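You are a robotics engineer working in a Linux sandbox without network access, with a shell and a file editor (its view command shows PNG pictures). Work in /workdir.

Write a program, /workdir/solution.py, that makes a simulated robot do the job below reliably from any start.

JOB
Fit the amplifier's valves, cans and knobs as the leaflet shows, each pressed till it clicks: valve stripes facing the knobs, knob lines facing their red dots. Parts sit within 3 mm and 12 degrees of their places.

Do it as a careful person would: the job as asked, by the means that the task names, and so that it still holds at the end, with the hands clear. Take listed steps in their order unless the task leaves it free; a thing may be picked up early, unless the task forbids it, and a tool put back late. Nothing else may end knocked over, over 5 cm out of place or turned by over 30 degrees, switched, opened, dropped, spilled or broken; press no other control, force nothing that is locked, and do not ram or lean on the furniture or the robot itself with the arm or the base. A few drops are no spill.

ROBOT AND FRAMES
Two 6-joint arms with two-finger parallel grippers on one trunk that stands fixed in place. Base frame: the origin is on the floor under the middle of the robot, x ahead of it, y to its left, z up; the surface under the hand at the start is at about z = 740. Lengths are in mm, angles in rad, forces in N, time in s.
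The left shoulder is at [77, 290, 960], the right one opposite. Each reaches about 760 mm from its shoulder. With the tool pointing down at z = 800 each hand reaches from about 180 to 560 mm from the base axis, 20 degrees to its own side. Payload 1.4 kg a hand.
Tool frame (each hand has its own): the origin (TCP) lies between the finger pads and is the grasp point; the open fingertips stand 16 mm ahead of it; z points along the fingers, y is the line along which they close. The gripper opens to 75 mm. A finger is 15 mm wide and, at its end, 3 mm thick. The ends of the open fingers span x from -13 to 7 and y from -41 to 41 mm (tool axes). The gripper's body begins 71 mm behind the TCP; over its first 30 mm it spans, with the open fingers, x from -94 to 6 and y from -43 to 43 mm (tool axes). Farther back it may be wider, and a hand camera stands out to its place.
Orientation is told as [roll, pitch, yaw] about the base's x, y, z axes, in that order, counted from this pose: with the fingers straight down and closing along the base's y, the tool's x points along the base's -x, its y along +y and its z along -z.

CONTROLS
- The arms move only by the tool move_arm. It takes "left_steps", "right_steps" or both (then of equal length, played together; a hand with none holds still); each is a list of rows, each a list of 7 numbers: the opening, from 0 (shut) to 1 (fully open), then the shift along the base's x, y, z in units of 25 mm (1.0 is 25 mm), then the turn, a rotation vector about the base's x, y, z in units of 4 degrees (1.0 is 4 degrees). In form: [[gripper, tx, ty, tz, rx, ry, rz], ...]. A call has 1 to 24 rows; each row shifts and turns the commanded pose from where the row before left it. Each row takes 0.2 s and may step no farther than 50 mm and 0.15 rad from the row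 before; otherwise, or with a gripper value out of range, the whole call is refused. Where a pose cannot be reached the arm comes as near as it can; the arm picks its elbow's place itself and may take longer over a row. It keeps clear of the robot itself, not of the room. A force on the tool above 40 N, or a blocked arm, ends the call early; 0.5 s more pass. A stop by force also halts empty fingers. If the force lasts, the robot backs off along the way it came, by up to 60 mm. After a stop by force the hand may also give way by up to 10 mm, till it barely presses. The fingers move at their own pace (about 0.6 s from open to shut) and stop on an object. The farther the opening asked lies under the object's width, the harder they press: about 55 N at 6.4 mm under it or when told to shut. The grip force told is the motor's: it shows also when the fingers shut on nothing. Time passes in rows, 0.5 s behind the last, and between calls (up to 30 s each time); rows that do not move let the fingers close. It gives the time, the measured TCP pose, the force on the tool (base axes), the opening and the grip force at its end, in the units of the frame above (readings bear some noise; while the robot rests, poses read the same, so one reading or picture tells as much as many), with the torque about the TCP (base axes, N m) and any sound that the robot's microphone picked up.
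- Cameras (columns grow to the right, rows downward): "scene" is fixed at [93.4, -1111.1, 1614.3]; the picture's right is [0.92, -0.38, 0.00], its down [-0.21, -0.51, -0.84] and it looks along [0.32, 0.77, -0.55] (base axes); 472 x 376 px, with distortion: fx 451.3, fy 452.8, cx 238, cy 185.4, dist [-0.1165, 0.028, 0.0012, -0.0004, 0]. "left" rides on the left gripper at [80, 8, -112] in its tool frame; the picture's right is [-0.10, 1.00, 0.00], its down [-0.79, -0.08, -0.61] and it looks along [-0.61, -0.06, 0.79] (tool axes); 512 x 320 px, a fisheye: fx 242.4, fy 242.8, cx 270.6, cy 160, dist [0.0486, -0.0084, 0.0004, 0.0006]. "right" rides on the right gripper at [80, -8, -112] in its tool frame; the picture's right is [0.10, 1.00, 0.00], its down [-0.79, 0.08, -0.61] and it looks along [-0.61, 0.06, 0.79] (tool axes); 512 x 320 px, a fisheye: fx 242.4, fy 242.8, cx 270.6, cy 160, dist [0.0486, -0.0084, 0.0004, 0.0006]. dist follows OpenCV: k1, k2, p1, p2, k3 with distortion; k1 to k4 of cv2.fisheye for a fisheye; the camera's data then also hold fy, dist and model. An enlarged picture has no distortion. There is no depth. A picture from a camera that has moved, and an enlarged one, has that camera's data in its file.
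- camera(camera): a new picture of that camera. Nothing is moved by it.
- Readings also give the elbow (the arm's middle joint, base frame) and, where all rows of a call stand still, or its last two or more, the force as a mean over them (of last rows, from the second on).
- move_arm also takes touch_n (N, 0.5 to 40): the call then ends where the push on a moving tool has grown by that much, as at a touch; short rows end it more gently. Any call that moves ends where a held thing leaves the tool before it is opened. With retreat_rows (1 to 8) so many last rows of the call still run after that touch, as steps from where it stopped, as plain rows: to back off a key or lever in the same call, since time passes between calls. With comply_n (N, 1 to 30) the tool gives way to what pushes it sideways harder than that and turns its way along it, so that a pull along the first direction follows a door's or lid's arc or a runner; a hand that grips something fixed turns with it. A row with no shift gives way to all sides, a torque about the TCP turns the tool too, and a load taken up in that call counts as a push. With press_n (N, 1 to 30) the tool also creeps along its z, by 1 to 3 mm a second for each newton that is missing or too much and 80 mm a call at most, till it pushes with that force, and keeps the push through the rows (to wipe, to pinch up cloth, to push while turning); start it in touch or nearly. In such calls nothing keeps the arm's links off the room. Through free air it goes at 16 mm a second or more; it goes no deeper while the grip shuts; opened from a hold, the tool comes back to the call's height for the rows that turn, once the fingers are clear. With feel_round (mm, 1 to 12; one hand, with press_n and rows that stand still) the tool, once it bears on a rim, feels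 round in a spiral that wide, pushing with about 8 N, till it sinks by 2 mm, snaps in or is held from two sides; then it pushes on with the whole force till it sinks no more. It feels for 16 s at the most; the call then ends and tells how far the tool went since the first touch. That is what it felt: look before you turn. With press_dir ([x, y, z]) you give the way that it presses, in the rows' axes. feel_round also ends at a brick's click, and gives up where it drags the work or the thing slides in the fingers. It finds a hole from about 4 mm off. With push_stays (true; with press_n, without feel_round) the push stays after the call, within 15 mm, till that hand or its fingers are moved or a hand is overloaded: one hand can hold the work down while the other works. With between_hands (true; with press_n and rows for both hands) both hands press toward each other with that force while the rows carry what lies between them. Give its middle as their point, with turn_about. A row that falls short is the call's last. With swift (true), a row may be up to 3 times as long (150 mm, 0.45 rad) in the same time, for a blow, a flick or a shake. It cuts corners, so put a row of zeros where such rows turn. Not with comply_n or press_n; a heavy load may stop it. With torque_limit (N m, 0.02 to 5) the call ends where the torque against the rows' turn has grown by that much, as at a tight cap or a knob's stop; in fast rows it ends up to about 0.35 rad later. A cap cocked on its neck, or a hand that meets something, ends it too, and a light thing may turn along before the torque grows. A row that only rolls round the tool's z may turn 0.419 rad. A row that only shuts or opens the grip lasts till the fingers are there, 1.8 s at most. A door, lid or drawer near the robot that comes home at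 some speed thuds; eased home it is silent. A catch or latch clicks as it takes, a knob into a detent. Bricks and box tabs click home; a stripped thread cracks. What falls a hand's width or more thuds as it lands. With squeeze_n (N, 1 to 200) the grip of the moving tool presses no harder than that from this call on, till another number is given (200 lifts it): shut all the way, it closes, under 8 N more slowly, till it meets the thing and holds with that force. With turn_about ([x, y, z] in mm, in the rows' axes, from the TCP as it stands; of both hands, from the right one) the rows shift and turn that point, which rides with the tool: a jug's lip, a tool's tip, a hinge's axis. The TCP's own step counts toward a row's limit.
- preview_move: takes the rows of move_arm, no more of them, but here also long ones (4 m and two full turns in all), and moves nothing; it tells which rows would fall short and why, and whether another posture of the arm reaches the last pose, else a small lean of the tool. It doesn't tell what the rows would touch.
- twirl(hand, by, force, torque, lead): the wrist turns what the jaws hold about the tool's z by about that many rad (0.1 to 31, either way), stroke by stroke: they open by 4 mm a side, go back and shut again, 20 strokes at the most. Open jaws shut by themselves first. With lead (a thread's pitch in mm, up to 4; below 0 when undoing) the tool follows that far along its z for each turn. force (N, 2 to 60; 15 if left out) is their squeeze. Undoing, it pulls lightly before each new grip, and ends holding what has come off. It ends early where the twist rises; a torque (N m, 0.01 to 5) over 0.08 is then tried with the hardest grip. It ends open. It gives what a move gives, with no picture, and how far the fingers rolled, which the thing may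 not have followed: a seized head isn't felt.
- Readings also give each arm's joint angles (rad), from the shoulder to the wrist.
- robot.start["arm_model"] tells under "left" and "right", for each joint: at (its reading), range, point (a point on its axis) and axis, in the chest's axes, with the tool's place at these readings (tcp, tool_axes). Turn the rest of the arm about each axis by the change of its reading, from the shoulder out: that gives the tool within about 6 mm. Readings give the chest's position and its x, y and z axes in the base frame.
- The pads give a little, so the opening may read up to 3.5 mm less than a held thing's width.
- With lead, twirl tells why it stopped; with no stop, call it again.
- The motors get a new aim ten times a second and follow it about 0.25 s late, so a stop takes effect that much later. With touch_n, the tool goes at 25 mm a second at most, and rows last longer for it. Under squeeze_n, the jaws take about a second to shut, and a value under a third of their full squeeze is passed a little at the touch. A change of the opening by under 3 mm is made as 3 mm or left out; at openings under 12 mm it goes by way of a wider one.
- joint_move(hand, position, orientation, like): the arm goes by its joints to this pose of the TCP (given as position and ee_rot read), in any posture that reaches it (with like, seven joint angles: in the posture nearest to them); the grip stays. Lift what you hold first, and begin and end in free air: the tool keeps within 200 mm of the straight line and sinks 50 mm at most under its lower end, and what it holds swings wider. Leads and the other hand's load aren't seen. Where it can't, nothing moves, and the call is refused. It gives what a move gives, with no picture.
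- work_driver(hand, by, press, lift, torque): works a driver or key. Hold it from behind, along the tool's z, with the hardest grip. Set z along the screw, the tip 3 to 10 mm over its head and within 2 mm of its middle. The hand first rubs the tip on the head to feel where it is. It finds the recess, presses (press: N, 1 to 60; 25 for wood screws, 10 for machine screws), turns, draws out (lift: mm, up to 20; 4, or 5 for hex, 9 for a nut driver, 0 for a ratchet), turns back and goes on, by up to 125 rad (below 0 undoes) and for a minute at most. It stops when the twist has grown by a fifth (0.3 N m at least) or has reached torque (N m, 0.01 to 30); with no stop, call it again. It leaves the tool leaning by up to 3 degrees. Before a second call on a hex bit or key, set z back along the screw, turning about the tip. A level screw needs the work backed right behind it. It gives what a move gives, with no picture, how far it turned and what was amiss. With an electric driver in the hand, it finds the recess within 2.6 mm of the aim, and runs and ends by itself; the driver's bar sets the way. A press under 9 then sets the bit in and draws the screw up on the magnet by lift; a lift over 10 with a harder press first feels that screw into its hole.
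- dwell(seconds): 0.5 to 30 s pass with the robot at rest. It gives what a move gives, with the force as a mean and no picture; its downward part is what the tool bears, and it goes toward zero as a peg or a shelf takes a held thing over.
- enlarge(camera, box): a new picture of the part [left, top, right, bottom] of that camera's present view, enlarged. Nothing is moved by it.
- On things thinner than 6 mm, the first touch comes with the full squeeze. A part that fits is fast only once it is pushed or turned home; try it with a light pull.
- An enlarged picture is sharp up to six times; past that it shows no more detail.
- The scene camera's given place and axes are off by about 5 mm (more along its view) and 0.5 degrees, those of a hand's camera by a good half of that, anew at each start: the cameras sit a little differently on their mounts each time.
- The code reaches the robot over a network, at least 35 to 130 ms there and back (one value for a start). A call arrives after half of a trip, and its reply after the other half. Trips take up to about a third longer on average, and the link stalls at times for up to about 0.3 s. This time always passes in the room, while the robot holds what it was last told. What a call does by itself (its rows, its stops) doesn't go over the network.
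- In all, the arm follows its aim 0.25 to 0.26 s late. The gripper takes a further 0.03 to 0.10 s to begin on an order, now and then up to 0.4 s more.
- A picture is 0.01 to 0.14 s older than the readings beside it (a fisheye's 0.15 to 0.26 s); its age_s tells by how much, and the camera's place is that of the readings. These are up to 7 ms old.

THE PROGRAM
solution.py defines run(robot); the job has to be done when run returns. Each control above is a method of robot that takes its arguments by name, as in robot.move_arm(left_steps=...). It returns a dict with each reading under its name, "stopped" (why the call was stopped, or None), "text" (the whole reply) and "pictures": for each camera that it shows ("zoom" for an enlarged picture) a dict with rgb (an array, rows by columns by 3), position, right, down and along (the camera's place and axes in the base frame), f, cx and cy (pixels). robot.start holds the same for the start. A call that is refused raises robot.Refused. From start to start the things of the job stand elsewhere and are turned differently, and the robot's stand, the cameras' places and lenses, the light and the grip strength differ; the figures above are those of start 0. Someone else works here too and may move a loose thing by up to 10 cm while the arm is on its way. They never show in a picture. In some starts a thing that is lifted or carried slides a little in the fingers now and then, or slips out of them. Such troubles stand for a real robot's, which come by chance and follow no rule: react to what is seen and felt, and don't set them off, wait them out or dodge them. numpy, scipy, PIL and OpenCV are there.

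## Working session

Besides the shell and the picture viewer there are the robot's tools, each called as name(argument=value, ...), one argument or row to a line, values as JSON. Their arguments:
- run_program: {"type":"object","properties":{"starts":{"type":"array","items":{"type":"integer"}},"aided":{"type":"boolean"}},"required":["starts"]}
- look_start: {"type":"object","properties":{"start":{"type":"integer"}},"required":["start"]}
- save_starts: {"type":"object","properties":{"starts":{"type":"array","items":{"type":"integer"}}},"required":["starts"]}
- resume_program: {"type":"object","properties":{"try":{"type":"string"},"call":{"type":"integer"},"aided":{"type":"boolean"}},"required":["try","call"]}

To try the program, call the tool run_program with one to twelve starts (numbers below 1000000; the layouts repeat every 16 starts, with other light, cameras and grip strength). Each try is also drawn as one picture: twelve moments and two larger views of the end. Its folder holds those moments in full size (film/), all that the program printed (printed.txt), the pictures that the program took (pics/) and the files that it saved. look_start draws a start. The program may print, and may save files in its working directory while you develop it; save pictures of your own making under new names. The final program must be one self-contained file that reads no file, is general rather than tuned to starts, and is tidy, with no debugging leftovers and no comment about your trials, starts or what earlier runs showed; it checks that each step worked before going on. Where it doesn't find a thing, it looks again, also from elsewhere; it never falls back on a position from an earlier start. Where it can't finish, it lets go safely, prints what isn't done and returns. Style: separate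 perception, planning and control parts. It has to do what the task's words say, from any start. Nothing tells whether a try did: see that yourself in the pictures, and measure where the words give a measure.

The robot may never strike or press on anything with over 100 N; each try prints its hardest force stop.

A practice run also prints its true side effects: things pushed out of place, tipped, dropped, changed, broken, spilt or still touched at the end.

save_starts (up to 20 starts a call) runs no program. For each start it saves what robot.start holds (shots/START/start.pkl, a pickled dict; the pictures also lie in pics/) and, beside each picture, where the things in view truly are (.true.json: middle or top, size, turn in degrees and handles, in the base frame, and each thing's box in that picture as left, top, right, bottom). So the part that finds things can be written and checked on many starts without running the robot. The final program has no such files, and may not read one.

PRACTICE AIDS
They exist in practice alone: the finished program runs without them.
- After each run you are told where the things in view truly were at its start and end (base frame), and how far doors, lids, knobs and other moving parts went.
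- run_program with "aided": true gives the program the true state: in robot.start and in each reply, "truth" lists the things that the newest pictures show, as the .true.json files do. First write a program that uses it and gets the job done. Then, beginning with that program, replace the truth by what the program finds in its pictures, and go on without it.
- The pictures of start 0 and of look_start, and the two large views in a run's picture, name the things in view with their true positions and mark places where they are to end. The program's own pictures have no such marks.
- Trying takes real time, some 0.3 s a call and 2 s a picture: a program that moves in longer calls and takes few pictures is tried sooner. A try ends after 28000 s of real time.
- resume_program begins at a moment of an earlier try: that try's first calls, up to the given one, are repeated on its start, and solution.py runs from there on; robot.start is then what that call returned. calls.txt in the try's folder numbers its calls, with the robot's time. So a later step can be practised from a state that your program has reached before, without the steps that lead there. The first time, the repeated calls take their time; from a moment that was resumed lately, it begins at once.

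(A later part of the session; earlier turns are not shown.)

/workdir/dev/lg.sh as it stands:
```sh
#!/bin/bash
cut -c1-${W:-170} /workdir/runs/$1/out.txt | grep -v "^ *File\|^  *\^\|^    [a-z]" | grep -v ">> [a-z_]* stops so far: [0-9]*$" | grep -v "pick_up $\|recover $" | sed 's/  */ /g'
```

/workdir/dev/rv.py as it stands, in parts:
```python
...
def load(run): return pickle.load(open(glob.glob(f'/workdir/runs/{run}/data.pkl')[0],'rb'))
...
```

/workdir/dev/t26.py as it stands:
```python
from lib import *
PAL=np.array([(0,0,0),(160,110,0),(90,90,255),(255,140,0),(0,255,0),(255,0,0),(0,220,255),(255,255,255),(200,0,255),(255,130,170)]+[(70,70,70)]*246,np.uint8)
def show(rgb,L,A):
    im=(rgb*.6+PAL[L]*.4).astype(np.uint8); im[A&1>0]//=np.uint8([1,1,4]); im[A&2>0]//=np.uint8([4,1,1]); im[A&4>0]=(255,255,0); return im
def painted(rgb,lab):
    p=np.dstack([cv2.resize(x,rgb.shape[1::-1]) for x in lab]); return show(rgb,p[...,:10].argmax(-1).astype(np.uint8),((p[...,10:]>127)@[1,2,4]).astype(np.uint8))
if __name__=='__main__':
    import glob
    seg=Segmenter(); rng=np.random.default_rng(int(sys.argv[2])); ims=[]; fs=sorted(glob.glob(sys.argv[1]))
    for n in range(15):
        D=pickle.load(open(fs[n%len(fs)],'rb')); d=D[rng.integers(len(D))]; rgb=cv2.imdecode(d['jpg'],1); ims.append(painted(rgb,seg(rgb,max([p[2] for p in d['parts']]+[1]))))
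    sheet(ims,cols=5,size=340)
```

```bash
cd /workdir; cat src/f_control.py src/d_scene.py
```

```text
# ======================================================================================
# Control
# ======================================================================================

class Trouble(Exception):
    """A step did not work out."""


class Arms:
    """Drives the arms by their joints' readings, and takes calibrated pictures."""
    STICTION = np.array([0.13, 0.33, 0.12, 0.2, 0.22, 0.2]) * DEG
    FISHEYE = (np.array([[242.4, 0, 270.6], [0, 242.8, 160], [0, 0, 1]]), np.array([0.0486, -0.0084, 0.0004, 0.0006]))

    def __init__(self, robot, calibration):
        self.robot, self.calibration = robot, calibration
        self.reply = robot.start
        self.command = {hand: self.read_pose(hand) for hand in HANDS}
        self.opening = {hand: FULL_OPENING for hand in HANDS}
        self.droop = {hand: np.zeros(6) for hand in HANDS}
        self.clicked = False    # whether a part has clicked home, and stayed so, since this was last cleared
        self.pops = []          # both arms' postures each time that some other part was heard to come loose
        self.rows = {hand: 0 for hand in HANDS}     # played since the commanded pose was last set outright

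    def read_pose(self, hand):
        R = Rotation.from_euler("xyz", self.reply[f"{hand}_ee_rot"]).as_matrix()
        return pose(R @ TOOL_DOWN, self.reply[f"{hand}_position"])

    def joints(self, hand):
        return backward(hand, self.read_pose(hand))[0]

    def aim(self, hand):
        return backward(hand, self.command[hand])[0]

    def tool(self, hand):
        q = self.joints(hand)
        return self.calibration.tool(hand, q, self.aim(hand) - q)

    def width(self, hand):
        return self.reply[f"{hand}_gripper_width"]

    def call(self, control, **arguments):
        """Runs a control and keeps its readings and sounds; tells what went wrong, if anything."""
        try:
            self.reply = getattr(self.robot, control)(**arguments)
        except self.robot.Refused as refusal:
            return f"refused: {refusal}"
        text = self.reply["text"]
        sounds = re.findall("snap|click|pop", " ".join(re.findall("^heard.*", text, re.MULTILINE)))
        for sound in sounds:
            if sound == "pop" and not self.clicked:
                self.pops.append({hand: self.joints(hand) for hand in HANDS})
            self.clicked = sound != "pop"
        return self.reply["stopped"] or "a part came loose" * ("pop" in sounds) or "a row fell short" * ("out of reach" in text)

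    def play(self, hand, postures, rest=0):
        """Commands one posture per row, then `rest` still rows. Raises Trouble at a stop."""
        poses = list(forward(hand, np.reshape(postures, (-1, 6))))
        poses += [poses[-1] if poses else self.command[hand]] * rest
        for first in range(0, len(poses), 24):
            rows = []
            for T in poses[first:first + 24]:
                before, self.command[hand] = self.command[hand], T
                rows.append([float(self.opening[hand] / FULL_OPENING), *((T[:3, 3] - before[:3, 3]) / 25).tolist(),
                             *(rotation_vector(T[:3, :3] @ before[:3, :3].T) / (4 * DEG)).tolist()])
            self.rows[hand] += len(rows)
            why = self.call("move_arm", **{f"{hand}_steps": rows})
            if why:
                self.wait()
                self.set_command(hand, self.read_pose(hand))
                raise Trouble(f"the {hand} arm: {why}")

    def set_command(self, hand, T):
        """Sets the commanded pose outright, which clears the errors that rows add up."""
        angles = Rotation.from_matrix(T[:3, :3] @ TOOL_DOWN).as_euler("xyz")
        self.command[hand] = T
        if not self.call("joint_move", hand=hand, position=T[:3, 3].tolist(), orientation=angles.tolist(),
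                         like=self.reply[f"{hand}_joint angles"]):
            self.rows[hand] = 0

    def travel(self, hand, path):
        """Moves through free air and comes to rest."""
        self.follow(hand, path, rest=2)
        if self.rows[hand] > 80:
            self.set_command(hand, self.command[hand])

    def follow(self, hand, path, step=40.0, rest=0):
        """Moves through postures at up to `step` mm a row, gently at both ends."""
        path = np.vstack([self.aim(hand), *path])
        fine = np.vstack([np.linspace(a, b, 12, endpoint=False) for a, b in zip(path, path[1:])] + [path[-1]])
        far, angle = distance(forward(hand, fine[:-1]), forward(hand, fine[1:]))
        along = np.concatenate([[0], np.cumsum(np.maximum(far / step, angle / min(0.13, step / 150)) + 1e-9)])
        count = int(np.ceil(along[-1])) + 2
        speed = np.minimum(np.minimum(np.arange(count) + 1, np.arange(count, 0, -1)) / 3, 1)
        marks = np.cumsum(speed) / speed.sum() * along[-1]
        self.play(hand, np.stack([np.interp(marks, along, column) for column in fine.T], 1), rest)

    def slide(self, hand, T, step=15.0, learn=0.0):
        """Moves the tool in a straight line, leading each joint by its friction and its droop.
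        In free air, a share of the miss is learnt as droop."""
        q, margin = self.calibration.joints(hand, straight(self.tool(hand), T, 8))
        if margin.min() < 0:
            raise Trouble(f"the {hand} arm cannot reach along its way")
        heading = np.diff(np.vstack([self.joints(hand), q]), axis=0)
        self.follow(hand, q + self.droop[hand] + self.STICTION * np.clip(heading / (0.15 * DEG), -1, 1), step, 1)
        droop = self.droop[hand] + learn * (q[-1] - self.calibration.joints(hand, self.tool(hand))[0])
        self.droop[hand] = np.clip(droop, -0.7 * DEG, 0.7 * DEG)

    def miss(self, hand, T, point=PAD):
        return apply(T, point) - apply(self.tool(hand), point)

    def reach(self, hand, T, step, tolerance, tries=4):
        """Slides the tool to a pose, and corrects it until the pads are within tolerance."""
        for _ in range(tries):
            self.slide(hand, T, step, 0.4)
            if np.linalg.norm(self.miss(hand, T)) < tolerance:
                break

    def push(self, hand, force):
        """One stroke in which the pads bear down with a force, by leading the soft joints."""
        q = self.joints(hand) + self.droop[hand]
        path = q + np.linspace(0, 1, 41)[:, None] * force * pressing_lead(hand, q)
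        path = np.clip(path, JOINT_LOW + 0.02, JOINT_HIGH - 0.02)
        far, angle = distance(forward(hand, path[:-1]), forward(hand, path[1:]))
        count = int(np.clip(np.ceil(40 * max(far.max() / 44, angle.max() / 0.13)), 4, 10))
        ramp = path[np.rint(np.linspace(0, 40, count + 1)).astype(int)]
        try:
            self.play(hand, np.vstack([ramp[1:], ramp[-1], ramp[::-1], ramp[0]]))
        except Trouble:
            pass    # a stop on force has ended the stroke, which is all it could do anyway

    def set_opening(self, hand, opening):
        self.opening[hand] = min(opening, FULL_OPENING)
        self.play(hand, [], 2)

    def shut(self, hand):
        self.opening[hand] = 0.0
        self.play(hand, [], 4)

    def wait(self):
        self.call("dwell", seconds=0.5)

    def look(self, hand, target, radius):
        """An enlarged picture of the ball about the target."""
        x, y, z = apply(inverse(self.tool(hand) @ self.calibration.mount(hand)), target)
        z = max(z, 30)
        ends = np.array([[(x - radius, y), (x + radius, y), (x, y)]]) / z
        left, right, middle = cv2.fisheye.distortPoints(ends, *self.FISHEYE)[0]
        row = np.clip(middle[1], 5, 315)
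        window = [np.clip(left[0], 0, 480), row - 4, np.clip(right[0], 32, 512), row + 4]
        picture = self.robot.enlarge(camera=hand, box=[int(round(v)) for v in window])["pictures"]["zoom"]
        q = self.joints(hand)
        view = View(picture, None)
        view.hand, view.q, view.lag, view.width = hand, q, self.aim(hand) - q, self.width(hand)
        view.camera = self.calibration.camera(view)
        return view


class Scene:
    """What is known of the things on the table, kept up to date from views."""
    TABLE = ((250, -620), (860, 620))
    SURE = 1.65     # a part that is found again with this merit is not searched for
    ANY_LEAFLET = box(np.eye(4), (650, -450, 700), (950, 450, 1010))

    def __init__(self):
        self.calibration, self.segmenter = Calibration(), Segmenter()
        self.boards, self.leaflet = [], None
        self.loose = []
        self.fitted = []    # kind and place of each part that is home

    def home(self, kind, place):
        return seat(kind, place, self.calibration.amplifier)

    def open_places(self, kind):
        return [place for place in kind.places if (kind, place) not in self.fitted]

    def covered(self, kind, place):
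        return kind is DRIVER and (CAN, place) in self.fitted

    def loose_parts(self, kind):
        return [part for part in self.loose if part.kind is kind]

    def fitted_parts(self):
        return [Part(kind, self.home(kind, place)) for kind, place in self.fitted]

    def complete(self):
        """Whether all things of the job have been found."""
        return self.leaflet is not None and all(len(self.loose_parts(kind)) >= len(self.open_places(kind)) for kind in KINDS)

    def fixtures(self):
        """The solids of all that is known and is no loose part."""
        solids = [board_solid(T) for T in self.boards]
        solids += [leaflet_solid(self.leaflet)] if self.leaflet is not None else []
        solids += amplifier_solids(self.calibration.amplifier) if self.calibration.places else []
        return solids + solids_of(self.fitted_parts())

    def solids(self, without=None):
        return self.fixtures() + solids_of([part for part in self.loose if part is not without])

    def obstacles(self, without=None):
        """The known solids, and wherever the leaflet may stand until it is found."""
        return self.solids(without) + [self.ANY_LEAFLET] * (self.leaflet is None)

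    def fix_on_plate(self, view, search=False):
        """Places a view by the plate's dots, if it shows them, and learns from it."""
        calibration, fix = self.calibration, None
        spread, trusted = calibration.spread(view.hand), len(calibration.sightings[view.hand]) >= 3
        if trusted:
            fix = track_plate(view, inverse(calibration.amplifier) @ view.camera, spread)
        if fix is None and search:
            fix = search_plate(view, spread)
            found = None if fix is None else view.camera @ inverse(fix.camera)
            if fix and (not calibration.places or trusted and np.any(distance(found, calibration.amplifier) > np.array([8, 0.04]))):
                calibration.new_place(found)
        if fix is None:
            return
        if len(fix.dots) >= 12:
            calibration.add(view.hand, view.q, view.lag, fix)
            calibration.solve()
        view.move_to(calibration.amplifier @ fix.camera)
        view.dots, view.slack = len(fix.dots), 0.2 if len(fix.dots) >= 12 else 0.5

    def fix_like(self, view, anchor):
        """Places a view by an earlier one from the same posture, if that saw more of the plate."""
        if anchor.dots > view.dots and joint_travel(anchor.q, view.q) < 6:
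            view.move_to(anchor.camera @ inverse(self.calibration.camera(anchor)) @ self.calibration.camera(view))
            view.dots, view.slack = anchor.dots, anchor.slack

    def map(self, views):
        """Finds the boards, the leaflet and the loose parts in views of the whole table."""
        amplifier = amplifier_solids(self.calibration.amplifier)
        if not self.fitted:
            self.boards = detect_boards(views, amplifier)
        if not self.fitted or self.leaflet is None:
            self.leaflet = detect_leaflet(views, amplifier)
        self.revise(views, *self.TABLE)

    def revise(self, views, low, high):
        """Brings the loose parts between two corners of the table up to date."""
        unseen, candidates = [], []
        for part in self.loose:
            solids = self.solids(part)
            if np.any(part.middle[:2] < low) or np.any(part.middle[:2] > high) \
                    or agreement(part.kind, part.pose[None], views, solids)[1] < 1.2:
                unseen.append(part)
                continue
            T, merit = refit(part.kind, part.pose, views, solids)
            if T[:3, 2] @ part.pose[:3, 2] < 0.9 or np.linalg.norm(apply(T, part.kind.middle) - part.middle) > 6:
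                part.may_have_rolled(180)
            if merit > 0:
                part.pose = T
                candidates.append((part, 1.08 * merit))
        seen = [part for part, merit in candidates if merit > self.SURE]
        for _ in range(2):      # what is found in the first round may hide parts in some of the views
            before, taken = seen, self.fitted_parts() + seen
            wanted = [kind for kind in KINDS if sum(part.kind is kind for part in taken) < len(kind.places)]
            candidates += detect_parts(wanted, views, low, high, self.fixtures() + solids_of(seen), taken)
            seen = self.best_apart(candidates)
            if len(seen) == len(before):
                break
        self.loose = seen + [part for part in unseen if not any(overlap(part, other) for other in seen)]
        for part in seen:
            read_mark(part, views, self.solids(part))

    def best_apart(self, candidates):
        """Of parts with their merits, the best that do not stand in each other's place."""
        parts = []
        for part, merit in sorted(candidates, key=lambda pair: -pair[1]):
            others = parts + [other for other in self.fitted_parts() if (part.kind, other.kind) != (CAN, DRIVER)]
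            if merit > 0 and not any(overlap(part, other) for other in others):
                parts.append(part)
        return parts

    def revise_near(self, views, point, reach=110):
        for k, T in enumerate(self.boards):
            if board_solid(T).distance(point) < reach:
                others = [solid for solid in self.solids() if solid.round or solid.half[2] > 10]
                self.boards[k] = fit_board(T, views, others, 1.5)
        self.revise(views, point[:2] - reach, point[:2] + reach)

    def strike_missing(self, views):
        """Takes each part off the fitted ones that the views show not to be in its place."""
        for kind, place in list(self.fitted):
            home = self.home(kind, place)
            others = [solid for solid in self.solids() if solid.distance(apply(home, kind.middle)) > 0]
            (score,), (sight,) = agreement(kind, home[None], views, others)
            if sight > 1 and score < 0.2 and not self.covered(kind, place):
                print(f"A {kind.name} is no longer in its place.")
                self.fitted.remove((kind, place))

    def least_seen(self, views, side):
        """The place on one side of the table that most needs another view, and how well it is seen.
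        Places near a board count for more, as the parts lie there."""
        cells = plane_grid(np.arange(330, 800, 30.0), side * np.arange(0, 560, 30.0), 765)
        solids = self.fixtures()
        seen = sum((in_sight(view, cells, solids) * np.minimum(view.scale(cells) / 1.3, 1)**2 for view in views), 0 * cells[..., 0])
        covered = np.min([solid.distance(cells) for solid in solids if solid.half[2] > 20], 0) < 25
        near_board = ndimage.gaussian_filter(votes(views, [BOARD], cells)[0][0], 2.5, mode="constant")
        need = ndimage.gaussian_filter(np.exp(-seen) * ~covered * np.clip(near_board / 0.1, 0.08, 1), 2, mode="constant")
        k = np.unravel_index(np.argmax(need), need.shape)
        return cells[k], -np.log(need[k] + 1e-9)
```

```bash
cd /workdir; W=190 dev/lg.sh 032_start94 | grep -v "vs edges" | awk 'NR>0' | grep -n "" | sed -n '1,400p' | grep -n -i "can\b\|held up\|cannot" | head -70
```

```text
95:95: 660 #342 examine screening can left [532.2 331.6 791.7]
101:101: 696 #359 fit screening can left z [ 2.5 -4.3 -8.7] cost 1.3
110:110: 743 #385 fit TROUBLE the screening can does not click in this place, and may belong in the other
111:111: 743 #385 bring_home TROUBLE the screening can does not click in this place, and may belong in the other
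115:115: 759 #393 fit screening can left z [ 4.3 2.4 -8.7] cost 1.2
123:123: 798 #416 examine screening can right [584.1 -58.7 778.6]
126:126: 840 #437 pick_up TROUBLE the right hand is held up on its way to a screening can
127:127: 844 #439 examine screening can right [584.2 -58.8 778.3]
130:130: 890 #463 pick_up TROUBLE the right hand is held up on its way to a screening can
131:131: 894 #465 examine screening can right [583.3 -60.1 777.2]
134:134: 937 #488 pick_up TROUBLE the right hand is held up on its way to a screening can
135:135: 941 #490 examine screening can right [581.1 -59. 777.6]
138:138: 991 #516 pick_up TROUBLE the right hand is held up on its way to a screening can
139:139: 994 #518 examine screening can right [579.3 -59.7 776.9]
142:142: 1042 #541 pick_up TROUBLE the right hand is held up on its way to a screening can
143:143: 1045 #543 examine screening can right [579.1 -59.2 776.3]
145:145: 1061 #550 pick_up TROUBLE the right hand cannot get at a screening can
146:146: 1063 #551 examine screening can right [579.5 -59.3 773.8]
148:148: 1080 #558 pick_up TROUBLE the right hand cannot get at a screening can
149:149: 1083 #559 examine screening can right [579.9 -61.2 773.7]
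151:151: 1100 #565 pick_up TROUBLE the right hand cannot get at a screening can
152:152: 1104 #566 examine screening can right [580.2 -59.6 773.9]
154:154: 1121 #574 pick_up TROUBLE the right hand cannot get at a screening can
155:155: 1124 #575 examine screening can right [579.5 -60.6 773.9]
157:157: 1141 #582 pick_up TROUBLE the right hand cannot get at a screening can
158:158: 1146 #583 examine screening can right [579.7 -59.3 774.1]
160:160: 1163 #590 pick_up TROUBLE the right hand cannot get at a screening can
161:161: 1166 #591 examine screening can right [579.8 -60.1 774.1]
163:163: 1186 #599 pick_up TROUBLE the right hand cannot get at a screening can
164:164: 1189 #600 examine screening can right [580.2 -59.7 773.6]
166:166: 1204 #606 pick_up TROUBLE the right hand cannot get at a screening can
167:167: 1209 #607 examine screening can right [579.1 -60.7 774.1]
169:169: 1229 #615 pick_up TROUBLE the right hand cannot get at a screening can
170:170: 1232 #616 examine screening can right [579.6 -60.1 774.1]
172:172: 1247 #622 pick_up TROUBLE the right hand cannot get at a screening can
173:173: 1252 #623 examine screening can right [580. -60.3 774.1]
175:175: 1272 #631 pick_up TROUBLE the right hand cannot get at a screening can
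176:176: 1276 #632 examine screening can right [580. -59.6 774.1]
178:178: 1292 #639 pick_up TROUBLE the right hand cannot get at a screening can
179:179: 1295 #640 examine screening can right [579.4 -60.4 774.7]
181:181: 1311 #646 pick_up TROUBLE the right hand cannot get at a screening can
182:182: 1314 #647 examine screening can right [579.5 -60. 774.1]
184:184: 1328 #654 pick_up TROUBLE the right hand cannot get at a screening can
185:185: 1330 #655 examine screening can right [579.6 -59.7 774.1]
187:187: 1350 #663 pick_up TROUBLE the right hand cannot get at a screening can
188:188: 1353 #664 examine screening can right [580.5 -59.6 773. ]
191:191: 1368 #670 pick_up TROUBLE the right hand cannot get at a screening can
192:192: 1372 #671 examine screening can right [580. -59.3 772.7]
194:194: 1388 #678 pick_up TROUBLE the right hand cannot get at a screening can
195:195: 1391 #679 examine screening can right [580.3 -59.8 773.6]
197:197: 1406 #685 pick_up TROUBLE the right hand cannot get at a screening can
198:198: 1409 #686 examine screening can right [579.5 -60.3 774.6]
200:200: 1426 #693 pick_up TROUBLE the right hand cannot get at a screening can
201:201: 1429 #694 examine screening can right [579.6 -60.2 774.6]
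203:203: 1446 #700 pick_up TROUBLE the right hand cannot get at a screening can
204:204: 1449 #701 examine screening can right [579.9 -59.5 773.8]
206:206: 1465 #709 pick_up TROUBLE the right hand cannot get at a screening can
207:207: 1470 #710 examine screening can right [579.6 -59.6 774.1]
209:209: 1486 #717 pick_up TROUBLE the right hand cannot get at a screening can
210:210: 1490 #718 examine screening can right [580.4 -59.9 773.4]
212:212: 1509 #725 pick_up TROUBLE the right hand cannot get at a screening can
213:213: 1512 #726 examine screening can right [580. -60. 773.7]
215:215: 1533 #734 pick_up TROUBLE the right hand cannot get at a screening can
216:216: 1536 #735 examine screening can right [579.6 -59.7 774. ]
218:218: 1552 #742 pick_up TROUBLE the right hand cannot get at a screening can
219:219: 1554 #743 examine screening can right [580.2 -59.6 773.7]
221:221: 1570 #750 pick_up TROUBLE the right hand cannot get at a screening can
```

```bash
cd /workdir; cat src/b_things.py; cat dev/hook.py | head -150
```

```text
# ======================================================================================
# The things of the job
# ======================================================================================

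TABLE_Z = 740.0
BOARD_Z = 758.0
PLATE_Z = 795.0
SOCKETS = ((0, 62), (-108, -4), (108, -4), (-40, -6), (40, -6))
DIALS = ((0, -68, 21), (-82, -70, 16.5), (82, -70, 16.5))


# What the segmenter tells apart: ten exclusive classes, then three features.
_, BOARD, LEAFLET, BROWN_BASE, BLACK_BASE, RED_BASE, GLASS, METAL, BLACK_KNOB, RED_KNOB, TOP, BOTTOM, MARK = range(13)


@dataclass(eq=False)
class Kind:
    """A turned part. Its z is its axis, with z = 0 at the face that sits on the plate,
    and its x points to its stripe or line."""
    name: str
    label: int          # the class of its first piece; a second one is glass
    pieces: tuple       # the profile of each convex piece, as rows of radius and height
    drums: tuple        # (radius, from height, to height) of cylinders that enclose it
    grips: tuple        # heights at which the fingers may hold it
    places: tuple       # where it belongs on the plate
    facing: float       # where its x must point on the plate, or None
    rim: float          # its height above the seat when it stands on what it should go on
    hover: float        # from this height it is clear of all that it goes on

    @property
    def top(self):
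        return self.drums[-1][2]

    @property
    def middle(self):
        return np.array([0, 0, self.top / 2])

    @property
    def width(self):
        return 2 * max(radius for radius, _, _ in self.drums)

    @property
    def is_valve(self):
        return len(self.pieces) > 1

    @property
    def roll_in_grip(self):
        """By how many degrees it may turn as the fingers shut on it."""
        return 3 if self.is_valve else 7

    def width_at(self, height):
        radii, heights = np.vstack(self.pieces).T
        return 2 * np.max([np.interp(height + d, heights, radii) for d in (-5, 0, 5)], 0)


def valve(name, label, base, bulb, grips, places, hover):
    bulb = np.array(bulb, float)
    return Kind(name, label, (np.array([(15, 0), (15, base)], float), bulb),
                ((10, -14, 0), (15.3, 0, base), (bulb[:, 0].max(), base, bulb[-1, 1])),
                grips, places, -np.pi / 2, 14, hover)


def knob(name, label, radius, places):
    profile = np.array([(radius, 0), (radius, 17), (radius - 1, 18)], float)
    return Kind(name, label, (profile,), ((radius, 0, 18),), (5, 9, 13), places, np.pi / 2, 12, 17)


RECTIFIER = valve("rectifier valve", BROWN_BASE, 20,
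                  [(13.9, 20), (19.5, 42), (19.4, 52), (14.1, 77.3), (8.5, 82.6), (0, 84)], (10, 47), SOCKETS[:1], 16)
POWER = valve("power valve", BLACK_BASE, 20,
              [(14.85, 23), (14.85, 72), (13.7, 80.5), (8, 84.6), (0, 86)], (10, 34, 62), SOCKETS[1:3], 16)
DRIVER = valve("driver valve", RED_BASE, 18,
               [(14, 21), (14, 47), (12.9, 54.6), (7.5, 58.6), (0, 60)], (9, 29, 41), SOCKETS[3:], 26)
CAN = Kind("screening can", METAL, (np.array([(22, 0), (22, 66), (20.4, 69)], float),), ((22, 0, 69),),
           (12, 34, 55), SOCKETS[3:], None, 10, 63)
VOLUME = knob("volume knob", BLACK_KNOB, 17, (DIALS[0][:2],))
TONE = knob("tone knob", RED_KNOB, 12.5, (DIALS[1][:2], DIALS[2][:2]))
KINDS = (RECTIFIER, POWER, DRIVER, CAN, VOLUME, TONE)


@dataclass(eq=False)
class Part:
    kind: Kind
    pose: np.ndarray
    odds: np.ndarray = field(default_factory=lambda: np.full(360, 1 / 360))  # of its mark, by degree from its x

    @property
    def middle(self):
        return apply(self.pose, self.kind.middle)

    @property
    def lying(self):
        return abs(self.pose[2, 2]) < 0.9

    def oriented(self):
        """Whether its mark, if it has one, is known to be near enough to its x.
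        A valve's key forgives some doubt; a knob goes on at any angle."""
        within = 16 if self.kind.is_valve else 8
        return self.kind.facing is None or self.odds[np.arange(-within, within + 1)].sum() > 0.9

    def may_have_rolled(self, degrees):
        self.odds = ndimage.gaussian_filter1d(self.odds, degrees, mode="wrap")


@dataclass(eq=False)
class Solid:
    """A box, or a cylinder about its z, given by its middle and its half sizes."""
    pose: np.ndarray
    half: tuple
    round: bool = False

    def distance(self, points):
        x, y, z = np.abs(np.tensordot(self.pose[:3, :3].T, points - self.pose[:3, 3], (1, -1)))
        gaps = [np.hypot(x, y) - self.half[0]] if self.round else [x - self.half[0], y - self.half[1]]
        gaps.append(z - self.half[2])
        return np.sqrt(sum(np.maximum(gap, 0)**2 for gap in gaps)) + np.minimum(np.max(gaps, 0), 0)


def box(T, low, high):
    low, high = np.array(low, float), np.array(high, float)
    return Solid(T @ pose(p=(low + high) / 2), (high - low) / 2)


def drum(T, radius, low, high):
    return Solid(T @ pose(p=(0, 0, (low + high) / 2)), (radius, radius, (high - low) / 2), True)


def part_solids(kind, T):
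    return [drum(T, *size) for size in kind.drums]


def solids_of(parts):
    return [solid for part in parts for solid in part_solids(part.kind, part.pose)]


def amplifier_solids(T):
    solids = [box(T, (-152, -101, -55), (152, 101, 0))]
    solids += [box(T, (x - 39, 37, 0), (x + 39, 97, 58)) for x in (-92.5, 92.5)]
    solids += [drum(T @ pose(p=(x, y, 0)), 19, 0, 10) for x, y in DRIVER.places]
    return solids + [drum(T @ pose(p=(x, y, 0)), 4, 0, 15) for x, y, _ in DIALS]


def board_solid(T):
    return box(T, (-65, -100, -18), (65, 100, 0))


def leaflet_sheet(T):
    """The pose of the middle of the leaflet's leaning sheet, from that of its foot."""
    return T @ pose(turn(0, -np.arctan2(134, 265)), (0, -29.5, 132.5))


def leaflet_solid(T):
    return box(leaflet_sheet(T), (-211, -1, -149), (211, 14, 150))


def seat(kind, place, amplifier):
    """The pose of a part that is home."""
    return amplifier @ pose(turn(2, kind.facing or 0.0), (*place, 0))


import pickle, time, traceback, os
cv2.setNumThreads(1)
np.set_printoptions(precision=1,suppress=True,linewidth=200)
ZC={'rect':35,'powe':36,'driv':23,'scre':34.5,'volu':9,'tone':9}
class Cap(BaseException): pass
class G: cap=2300; f=None; views=[]; truth=None; amp=None; fitter=None; depth=0; calls=0; t0=0
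def P(*a): print(f"{G.fitter.arms.reply['time'] if G.fitter else 0:6.0f} #{G.calls:<4d}"+' '*G.depth,*a,file=G.f,flush=True)
def note(tr):
    if tr:
        G.truth=tr
        for t in tr:
            if t['name']=='valve amplifier': G.amp=pose(turn(2,t['yaw']*DEG),(*t['centre'][:2],795))
def terr(part,frame=None):
    if not G.truth or G.amp is None or not G.fitter.calibration.places: return ''
    W=G.fitter.calibration.amplifier@inverse(G.amp); c=apply(part.pose,(0,0,ZC[part.kind.name[:4]])); ts=[t for t in G.truth if t['name']==part.kind.name]
    if not ts: return 'unseen'
    t=min(ts,key=lambda t:np.linalg.norm(apply(W,np.array(t['centre'],float))-c)); tilt=np.degrees(np.arccos(np.clip(part.pose[2,2],-1,1))); s=f"err{c-apply(W,np.array(t['centre'],float))} tilt {tilt:.0f}/{t['tilt']:.0f}"
    if t['tilt']<12 and part.kind.facing: s+=f" roll {wrapped(np.arctan2(part.pose[1,0],part.pose[0,0])-np.arctan2(W[1,0],W[0,0])-part.kind.facing-t['yaw']*DEG)/DEG:.0f}"
    return s
class Bot:
    def __init__(s,r): s.r=r; s.start=r.start; s.Refused=r.Refused; note(r.start.get('truth'))
    def __getattr__(s,n):
        def call(**k):
            if G.fitter and G.fitter.arms.reply['time']>G.cap: raise Cap()
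            try: r=getattr(s.r,n)(**k)
            except s.Refused as e: P('REFUSED',n,e); raise
            G.calls+=1
            if n=='enlarge': G.truth=None; note(r.get('truth'))
            else:
                ex=[l for l in r['text'].split('\n') if not l.startswith(('left_','right_','chest','time','stops so far'))and 'joints allow' not in l and l.strip()]
                if ex: P('>>',n,' | '.join(ex)[:300])
            return r
        return call
def spy(cls,name,before=None,after=None):
    old=getattr(cls,name)
    def new(s,*a,**k):
        if before: P(name,before(s,*a,**k))
        G.depth+=1
        try: r=old(s,*a,**k)
        except Trouble as e: G.depth-=1; P(name,'TROUBLE',e); raise
        G.depth-=1
        if after:
            x=after(s,r,*a,**k)
            if x is not None: P(name+':',x)
        return r
    setattr(cls,name,new)
def fspy(name,after):
    old=globals()[name]
    def new(*a,**k):
        r=old(*a,**k); x=after(r,*a,**k)
        if x is not None: P(name+':',x)
        return r
    globals()[name]=new
def saveview(s,v,hand,target,radius,search=False):
    o=OTHER[hand]; fr=traceback.extract_stack(); tag='/'.join(f.name for f in fr if f.name in ('find_amplifier','scan','examine','sight_in','inspect','hand_over','fit','align','approach','review'))
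    G.views.append(dict(jpg=cv2.imencode('.jpg',v.rgb[...,::-1],[cv2.IMWRITE_JPEG_QUALITY,95,cv2.IMWRITE_JPEG_SAMPLING_FACTOR,cv2.IMWRITE_JPEG_SAMPLING_FACTOR_444])[1],tag=tag,f=v.f,centre=v.centre,hand=hand,q=v.q,lag=v.lag,width=v.width,other=(s.arms.joints(o),s.arms.width(o)),truth=G.truth,
      camera=v.camera,on_plate=v.dots>0,dots=v.dots,balls=v.balls,scale=v.scale(target),amp=s.calibration.amplifier if s.calibration.places else None,call=G.calls,held=s.holder and (s.holder,s.part.kind.name,s.grasp.copy(),s.arms.tool(s.holder),id(s.part),s.part.oriented()),fitted=[(k.name,p) for k,p in s.scene.fitted],loose=[(p.kind.name,p.pose.copy(),p.oriented()) for p in s.scene.loose],boards=list(s.scene.boards),leaflet=s.scene.leaflet)); v.index=len(G.views)-1
def dump(): pickle.dump(dict(views=G.views,cal=(G.fitter.calibration.terms,G.fitter.calibration.places),amp=G.amp),open('data.pkl','wb'))
D6=np.array([1,1,1,57.3,57.3,57.3])
spy(Rig,'look',None,saveview)
_look=Arms.look
def look(s,*a): G.lastcall=G.calls; return _look(s,*a)
Arms.look=look
spy(Rig,'survey',lambda s:'',lambda s,r:f"views {len(G.views)} boards {[b[:2,3] for b in s.scene.boards]} leaf {None if s.scene.leaflet is None else (s.scene.leaflet[:2,3],round(np.arctan2(s.scene.leaflet[1,0],s.scene.leaflet[0,0])/DEG))} "+' '.join(f"{p.kind.name[:2]}{p.middle.round().astype(int)}" for p in s.scene.loose))
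spy(Fitter,'examine',lambda s,p,h:f"{p.kind.name} {h} {p.middle}",lambda s,r,p,h:f"v{[v.index for v in r[1]]} {r[0].middle} {terr(r[0])} oriented {r[0].oriented()} n={len(s.scene.loose)}")
fspy('plan_pick',lambda r,room,part,*a:None if r.hand is None or G.depth<2 else f"{r.hand} cost {r.cost:.1f} open {r.opening} way {len(r.way)} z {r.way[-1][:3,2]*10}")
spy(Fitter,'sight_in',None,lambda s,r,h,p,v,way:f"v{len(G.views)-1} shift {r[0,:3,3]-way[0,:3,3]} {terr(p)}")
spy(Fitter,'grip',None,lambda s,r,h,*a:f"width {s.arms.width(h)} miss {s.arms.miss(h,s.shunned[-1])}")
fspy('fit_held',lambda r,kind,T,tool,views,sol,play:f"v{[(v.index,v.hand[0]+str(v.dots)) for v in views]} play {play} d{difference(T@pose(p=kind.middle),r[0]@pose(p=kind.middle))[:5]*D6[:5]} score {r[1]:.2f} sight {r[2]:.2f} {terr(Part(kind,r[0]))}")
spy(Fitter,'inspect',None,lambda s,r:f"oriented {s.part.oriented()} {s.part.odds[np.arange(-16,17)].sum():.2f}")
fspy('plan_meeting',lambda r,*a:f"{r.cost:.1f}")
spy(Fitter,'hand_over',lambda s,m:s.holder,lambda s,r,m:f"width {s.arms.width(s.holder)}")
spy(Fitter,'fit',lambda s,place,home:f"{s.part.kind.name} {s.holder} z {(home@s.grasp)[:3,2]*10} cost {fit_costs(s.rooms_alone()[s.holder],s.part.kind,home,s.grasp[None])[0]:.1f}",lambda s,r,*a:dump())
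_slide=Arms.slide
def slide(s,hand,T,*a):
    _slide(s,hand,T,*a); F=G.fitter; fr=traceback.extract_stack()[-2]
    if fr.name=='let_in':
        tip=apply(inverse(F.grasp),-F.part.kind.rim/2*UP); G.steps.append(f"({(T@inverse(F.grasp))[2,3]-795:.0f}: z{F.height():.1f} {-s.miss(hand,T,tip)[:2]})")
Arms.slide=slide; G.steps=[]
def steps(): s=' '.join(G.steps); G.steps=[]; return s
spy(Fitter,'let_in',None,lambda s,r,home:f"{r} {steps()}")
spy(Arms,'push',None,lambda s,r,h,f:f"{f:.0f}N z {G.fitter.height() if G.fitter.holder else s.tool(h)[2,3]-795:.1f} xy {s.tool(h)[:2,3]}")
spy(Fitter,'press_on_top',lambda s,p,pl:p.kind.name); fspy('plan_top_press',lambda r,*a:f"{r.hand} {r.cost:.1f} z {r.way[1][:3,2]*10} at {r.way[1][:3,3]}")
spy(Rig,'review',lambda s:''); spy(Fitter,'approach',None,lambda s,r,home:f'anchor {r and (r.index,r.dots)}'); spy(Fitter,'pick_up',lambda *a:''); spy(Fitter,'put_down',lambda *a:''); spy(Fitter,'recover',lambda *a:''); spy(Fitter,'choose'); spy(Fitter,'bring_home')
_init=Fitter.__init__
def init(s,robot): _init(s,robot); G.fitter=s
Fitter.__init__=init
_run=run
def run(robot):
    G.f=open('out.txt','w'); G.t0=time.process_time()
    try: _run(Bot(robot))
    except Cap: print('CAP',len(G.fitter.scene.fitted))
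    except Exception: P(traceback.format_exc()); print('CRASH',traceback.format_exc().splitlines()[-1])
    P('cpu',round(time.process_time()-G.t0),'views',len(G.views)); dump()
spy(Fitter,'note_pop',lambda s,p:'',lambda s,r,p:f"{[(k.name[:4],pl) for k,pl in s.scene.fitted]}")
spy(Fitter,'lower',None,lambda s,r,home,h,*a:(lambda m:f"h {h} miss {m}" if np.linalg.norm(m)>3.5 else None)(s.arms.miss(s.holder,s.above(home,h))))
```

```bash
cd /workdir; W=210 dev/lg.sh 032_start94 | grep -v "vs edges" | sed -n '1,4p;122,146p'; ls runs/032_start94; cat dev/t63.py; cat dev/fake.py; cat dev/rv2.py
```

```text
 0 #0 survey 
 131 #60 mark was off 9 rectifier valve
 131 #60 leaf err [ 1.5 2.3 -0.1] boards [0.7, 0.5]
 131 #60 survey: views 24 boards [array([531.9, 365.8]), array([ 538.5, -134.9])] leaf (array([809.4, 211.5]), -94) sc[531 331 792] to[454 389 766] sc[ 586 -100 779] vo[459 -82 767] dr[467 492 753] po[ 61
 795 #414 push: 30N z 0.1 xy [523.8 155.5]
 798 #416 examine screening can right [584.1 -58.7 778.6]
 816 #424 examine: v[119, 120, 121] [584.7 -58.9 778.4] err[-0.1 -0.8 -0.6] tilt 93/93 oriented True n=4
 823 #427 sight_in: v122 shift [-0.5 0.1 -0. ] err[-0.5 -0.7 -0.7] tilt 93/93
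 840 #437 pick_up TROUBLE the right hand is held up on its way to a screening can
 844 #439 examine screening can right [584.2 -58.8 778.3]
 862 #447 examine: v[123, 124, 125] [582.8 -59.9 777.5] err[ 1.1 -0.8 -0.5] tilt 92/92 oriented True n=4
 868 #450 sight_in: v126 shift [ 0.5 -0.1 -0.2] err[ 1.6 -1. -0.8] tilt 92/92
 890 #463 pick_up TROUBLE the right hand is held up on its way to a screening can
 894 #465 examine screening can right [583.3 -60.1 777.2]
 907 #472 examine: v[127, 128, 129] [581.7 -59.5 777.9] err[ 0. -0.4 -0.1] tilt 92/92 oriented True n=4
 917 #476 sight_in: v130 shift [-0.6 0.5 -0.3] err[-0.6 0.1 -0.4] tilt 92/92
 937 #488 pick_up TROUBLE the right hand is held up on its way to a screening can
 941 #490 examine screening can right [581.1 -59. 777.6]
 959 #498 examine: v[131, 132, 133] [580.3 -59.7 776.7] err[ 0.6 -0.6 -0.3] tilt 93/93 oriented True n=4
 966 #501 sight_in: v134 shift [-1.1 -0.1 0.2] err[-0.4 -0.7 -0.1] tilt 93/93
 991 #516 pick_up TROUBLE the right hand is held up on its way to a screening can
 994 #518 examine screening can right [579.3 -59.7 776.9]
 1014 #526 examine: v[135, 136, 137] [579.8 -58.8 776. ] err[ 1.1 0.3 -0. ] tilt 93/93 oriented True n=4
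 1022 #529 sight_in: v138 shift [-0.8 -0.5 0.3] err[ 0.3 -0.2 0.3] tilt 93/93
 1042 #541 pick_up TROUBLE the right hand is held up on its way to a screening can
 1045 #543 examine screening can right [579.1 -59.2 776.3]
 1061 #550 examine: v[139, 140, 141] [579.5 -59.3 773.8] err[-0.2 -0.2 -0.2] tilt 93/93 oriented True n=4
 1061 #550 pick_up TROUBLE the right hand cannot get at a screening can
 1063 #551 examine screening can right [579.5 -59.3 773.8]
calls.txt
data.pkl
film
film.png
out.txt
pics
printed.txt
solution.py
"""crops of survey views about a point: python t63.py run x y z"""
from rv import *
D=load(sys.argv[1]); p=np.array(list(map(float,sys.argv[2:5]))); S=Scene(); cal=S.calibration; cal.terms,cal.places=D['cal']; ims=[];lab=[]
for i,d in enumerate(D['views']):
    if d['tag'] not in('find_amplifier','scan'): break
    v=mk(d,False); v.move_to(cal.camera(v)); px=v.project(p[None])
    if v.inside(px,5)[0] and v.scale(p)>.5:
        v.labels=seg(v.rgb,d['scale']); g=(255*(v.rgb/255.)**.7).astype(np.uint8); r=int(70*v.scale(p))
        for im in (g,painted(g,v.labels)): ims.append(cv2.resize(cv2.getRectSubPix(im,(2*r,2*r),tuple(map(float,px[0]))),(200,200),interpolation=cv2.INTER_CUBIC)); lab.append(f"{i} {v.scale(p):.1f}")
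sheet(ims[:32],cols=8,size=200,labels=lab[:32])
from rv import *
class FakeArms:
    def __init__(s,d,cal): s.q={d['hand']:d['q'],OTHER[d['hand']]:d['other'][0]}; s.w={d['hand']:d['width'],OTHER[d['hand']]:d['other'][1]}; s.cal=cal
    def joints(s,h): return s.q[h]
    def width(s,h): return s.w[h]
    def tool(s,h): return s.cal.tool(h,s.q[h])
    def travel(s,h,path): s.q[h]=path[-1]
    follow=travel
def rig(D,i):
    d=D['views'][i]; F=Fitter.__new__(Fitter); S=F.scene=Scene(); cal=F.calibration=S.calibration; cal.terms,cal.places=D['cal']
    S.boards,S.leaflet=d['boards'],d['leaflet']; S.loose=[Part(KN[n],T) for n,T,_ in d['loose']]; S.fitted=[(KN[k],p) for k,p in d['fitted']]
    F.arms=FakeArms(d,cal); F.rng=np.random.default_rng(0); F.holder=F.part=F.grasp=None; F.shunned=[]; F.doubted=[]; F.top_presses=[]
    if d['held']: F.hold(d['held'][0],Part(KN[d['held'][1]],np.eye(4)),d['held'][2]); F.held()
    return F
"""python rv2.py cols size mode RUN:idx,idx ..."""
from rv import *
cols,size,mode=int(sys.argv[1]),int(sys.argv[2]),sys.argv[3]; ims=[]; labs=[]
for a in sys.argv[4:]:
    run,idx=a.split(':'); D=load(run if '_' in run else '*_start'+run) if '_' in run else load(os.environ.get('R','030')+'_start'+run)
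    for i in eval('['+idx+']'):
        d=D['views'][i]; v=mk(d); g=(255*(v.rgb/255.)**.7).astype(np.uint8)
        for m in mode.split('+'):
            im=painted(g,v.labels) if 'p' in m else g.copy()
            if 'w' in m:
                if d['held']: wire(v,KN[d['held'][1]],d['held'][3]@inverse(d['held'][2]),im,(255,255,0))
                for n,T,_ in d['loose']:
                    if v.scale(T[:3,3])<6: wire(v,KN[n],T,im,(0,255,0))
            ims.append(im); labs.append(f"{run[-2:]}:{i} {d['hand'][0]} {d['tag'].split('/')[-1]}")
sheet(ims,cols=cols,size=size,labels=labs)
```

```bash
cd /workdir/dev; R=032 python rv2.py 4 380 n 94:119,120,121,122,126,130,139,140
```

```text
(no output)
```

View /workdir/view/a.png

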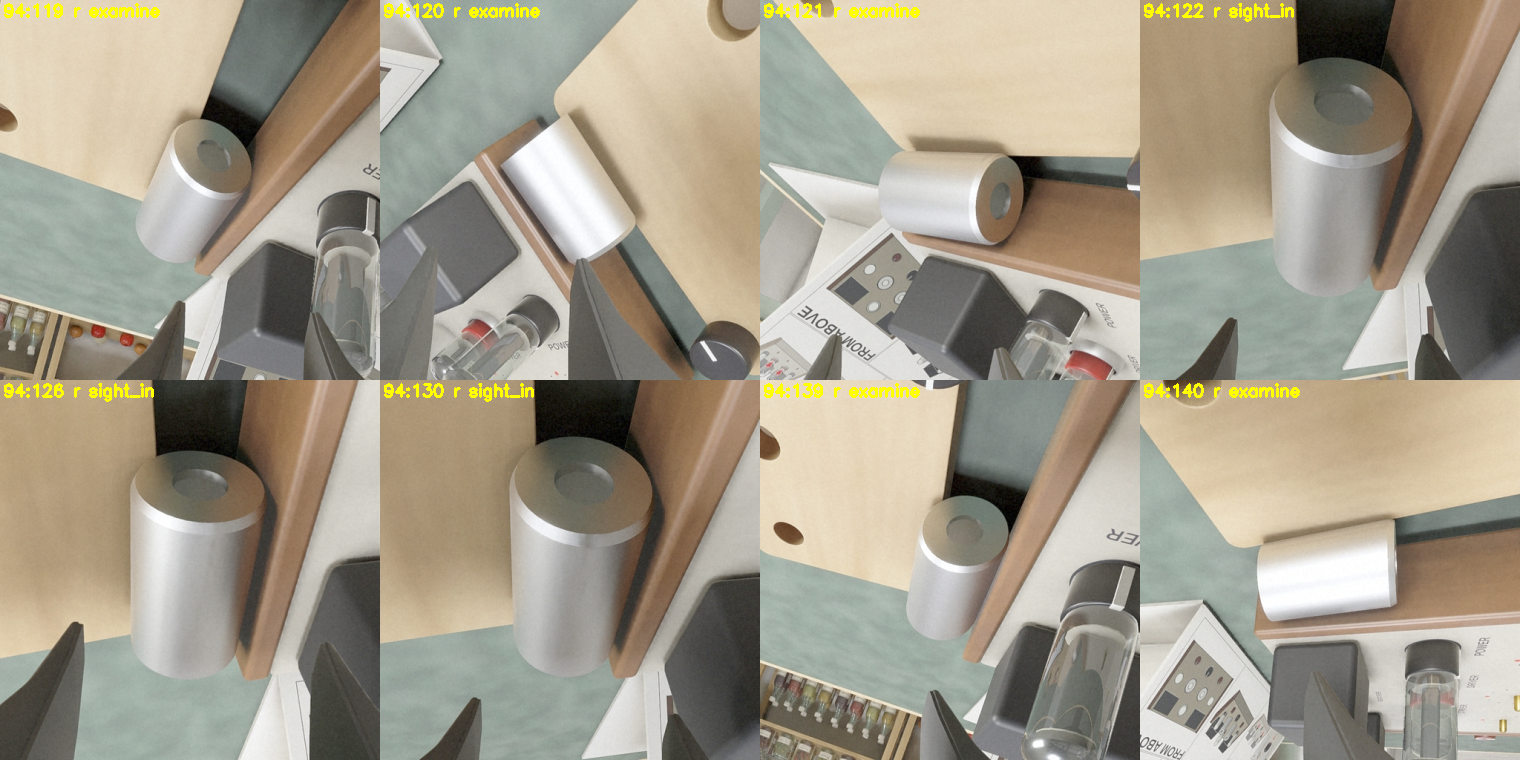

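```bash
cd /workdir/dev; cat > t73.py <<'E'
from rv import *
D=load(sys.argv[1]); name=sys.argv[2]; last={}
prev=None
for i,d in enumerate(D['views']):
    ts=[t for t in (d['truth'] or []) if name in t['name']]
    s=[(np.round(t['centre']).astype(int).tolist(),round(t['tilt'])) for t in ts]
    new=[x for x in s if not any(np.linalg.norm(np.array(x[0])-np.array(k))<2.5 for k in last)]
    for x in new: last[tuple(x[0])]=1
    if new and not (d['held'] and name in d['held'][1]): print(i,d['call'],d['tag'],new)
E
python t73.py 032_start94 can; python t73.py 032_start94 board; python t73.py 032_start103 can; cd ..; for s in 103 100 105; do echo == $s; W=170 dev/lg.sh 032_start$s | grep -v "vs edges" | grep -B3 -A0 "pick_up TROUBLE" | cut -c1-150 | head -50; done
```

```text
0 3 find_amplifier [([525, 336, 792], 0), ([581, -94, 780], 90)]
39 118 inspect [([580, -53, 779], 93)]
119 419 examine [([519, 160, 830], 0)]
123 442 examine [([577, -54, 778], 92)]
135 521 examine [([574, -54, 776], 93)]
0 3 find_amplifier [([533, -130, 749], 0), ([525, 370, 749], 0)]
135 521 examine [([533, -133, 749], 0)]
0 3 find_amplifier [([519, 317, 792], 0), ([552, -11, 761], 90)]
112 410 examine [([404, 99, 830], 0)]
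159 566 examine [([483, 102, 830], 0)]
== 103
 815 #405 push: 25N z 0.3 xy [393. 102.1]
 818 #407 examine screening can left [538.9 -23.2 773.8]
 840 #416 examine: v[112, 113, 114] [542.6 -9.8 761.2] err[ 0.7 -0.1 0.2] tilt 90/90 oriented True n=4
 840 #416 pick_up TROUBLE the left hand cannot get at a screening can
 844 #417 examine screening can right [542.6 -9.8 761.2]
 864 #424 examine: v[115, 116, 117] [542.6 -9.7 761.5] err[0.7 0. 0.5] tilt 90/90 oriented True n=4
 864 #424 pick_up TROUBLE the right hand cannot get at a screening can
 867 #425 examine screening can right [542.6 -9.7 761.5]
 884 #432 examine: v[118, 119, 120] [542.5 -9.9 761.8] err[ 0.6 -0.2 0.8] tilt 90/90 oriented True n=4
 884 #432 pick_up TROUBLE the right hand cannot get at a screening can
 887 #433 examine screening can right [542.5 -9.9 761.8]
 906 #441 examine: v[121, 122, 123] [542.6 -9.9 761.6] err[ 0.6 -0.2 0.6] tilt 90/90 oriented True n=4
 906 #441 pick_up TROUBLE the right hand cannot get at a screening can
 909 #442 examine screening can right [542.6 -9.9 761.6]
 926 #448 examine: v[124, 125, 126] [542.8 -9.7 761.3] err[0.8 0.1 0.3] tilt 90/90 oriented True n=4
 926 #448 pick_up TROUBLE the right hand cannot get at a screening can
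 929 #449 examine screening can right [542.8 -9.7 761.3]
 947 #456 examine: v[127, 128, 129] [543. -9.6 761.2] err[1. 0.1 0.2] tilt 90/90 oriented True n=4
 947 #456 pick_up TROUBLE the right hand cannot get at a screening can
 950 #457 examine screening can right [543. -9.6 761.2]
 966 #463 examine: v[130, 131, 132] [543. -9.9 761.6] err[ 1. -0.1 0.6] tilt 90/90 oriented True n=4
 966 #463 pick_up TROUBLE the right hand cannot get at a screening can
 969 #464 examine screening can right [543. -9.9 761.6]
 985 #472 examine: v[133, 134, 135] [543.3 -9.6 761.2] err[1.4 0.1 0.2] tilt 90/90 oriented True n=4
 985 #472 pick_up TROUBLE the right hand cannot get at a screening can
 988 #473 examine screening can right [543.3 -9.6 761.2]
 1005 #479 examine: v[136, 137, 138] [542.8 -9.6 761.3] err[0.8 0.1 0.3] tilt 90/90 oriented True n=4
 1005 #479 pick_up TROUBLE the right hand cannot get at a screening can
 1008 #480 examine screening can right [542.8 -9.6 761.3]
 1027 #488 examine: v[139, 140, 141] [542.8 -9.9 761.8] err[ 0.8 -0.2 0.8] tilt 90/90 oriented True n=4
 1027 #488 pick_up TROUBLE the right hand cannot get at a screening can
== 100
 136 #62 survey: views 25 boards [array([ 527.2, -229.7]), array([534.1, 270. ])] leaf (array([822.1, 114.2]), -91) sc[534 237 791] to[421 237 750] dr
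 136 #62 examine rectifier valve left [651.9 291. 757.7]
 178 #71 examine: v[25, 26, 27] [651.8 291.1 757.2] err[-1.5 2.5 -1.5] tilt 84/85 oriented False n=11
 178 #71 pick_up TROUBLE the left hand cannot get at a rectifier valve
 184 #73 examine rectifier valve left [651.8 291.1 757.2]
 205 #82 examine: v[28, 29, 30] [651.7 291. 758.5] err[-1.6 2.4 -0.3] tilt 84/85 oriented False n=10
 205 #82 pick_up TROUBLE the left hand cannot get at a rectifier valve
--
 938 #480 push: 25N z -0.8 xy [413.2 35.7]
 941 #482 examine screening can right [ 553.2 -175.3 778.8]
 958 #490 examine TROUBLE a screening can is not where it was
 958 #490 pick_up TROUBLE a screening can is not where it was
== 105
 590 #304 bring_home TROUBLE the left arm: stopped in row 11 (left hand): the held thing left the tool; the commanded pose is now the measured one
 593 #306 examine driver valve left [464. 45.4 765. ]
 612 #314 examine: v[89, 90, 91] [464. 45.4 765. ] err[-52.5 -35.9 3. ] tilt 0/92 oriented False n=8
 612 #314 pick_up TROUBLE the left hand cannot get at a driver valve
```

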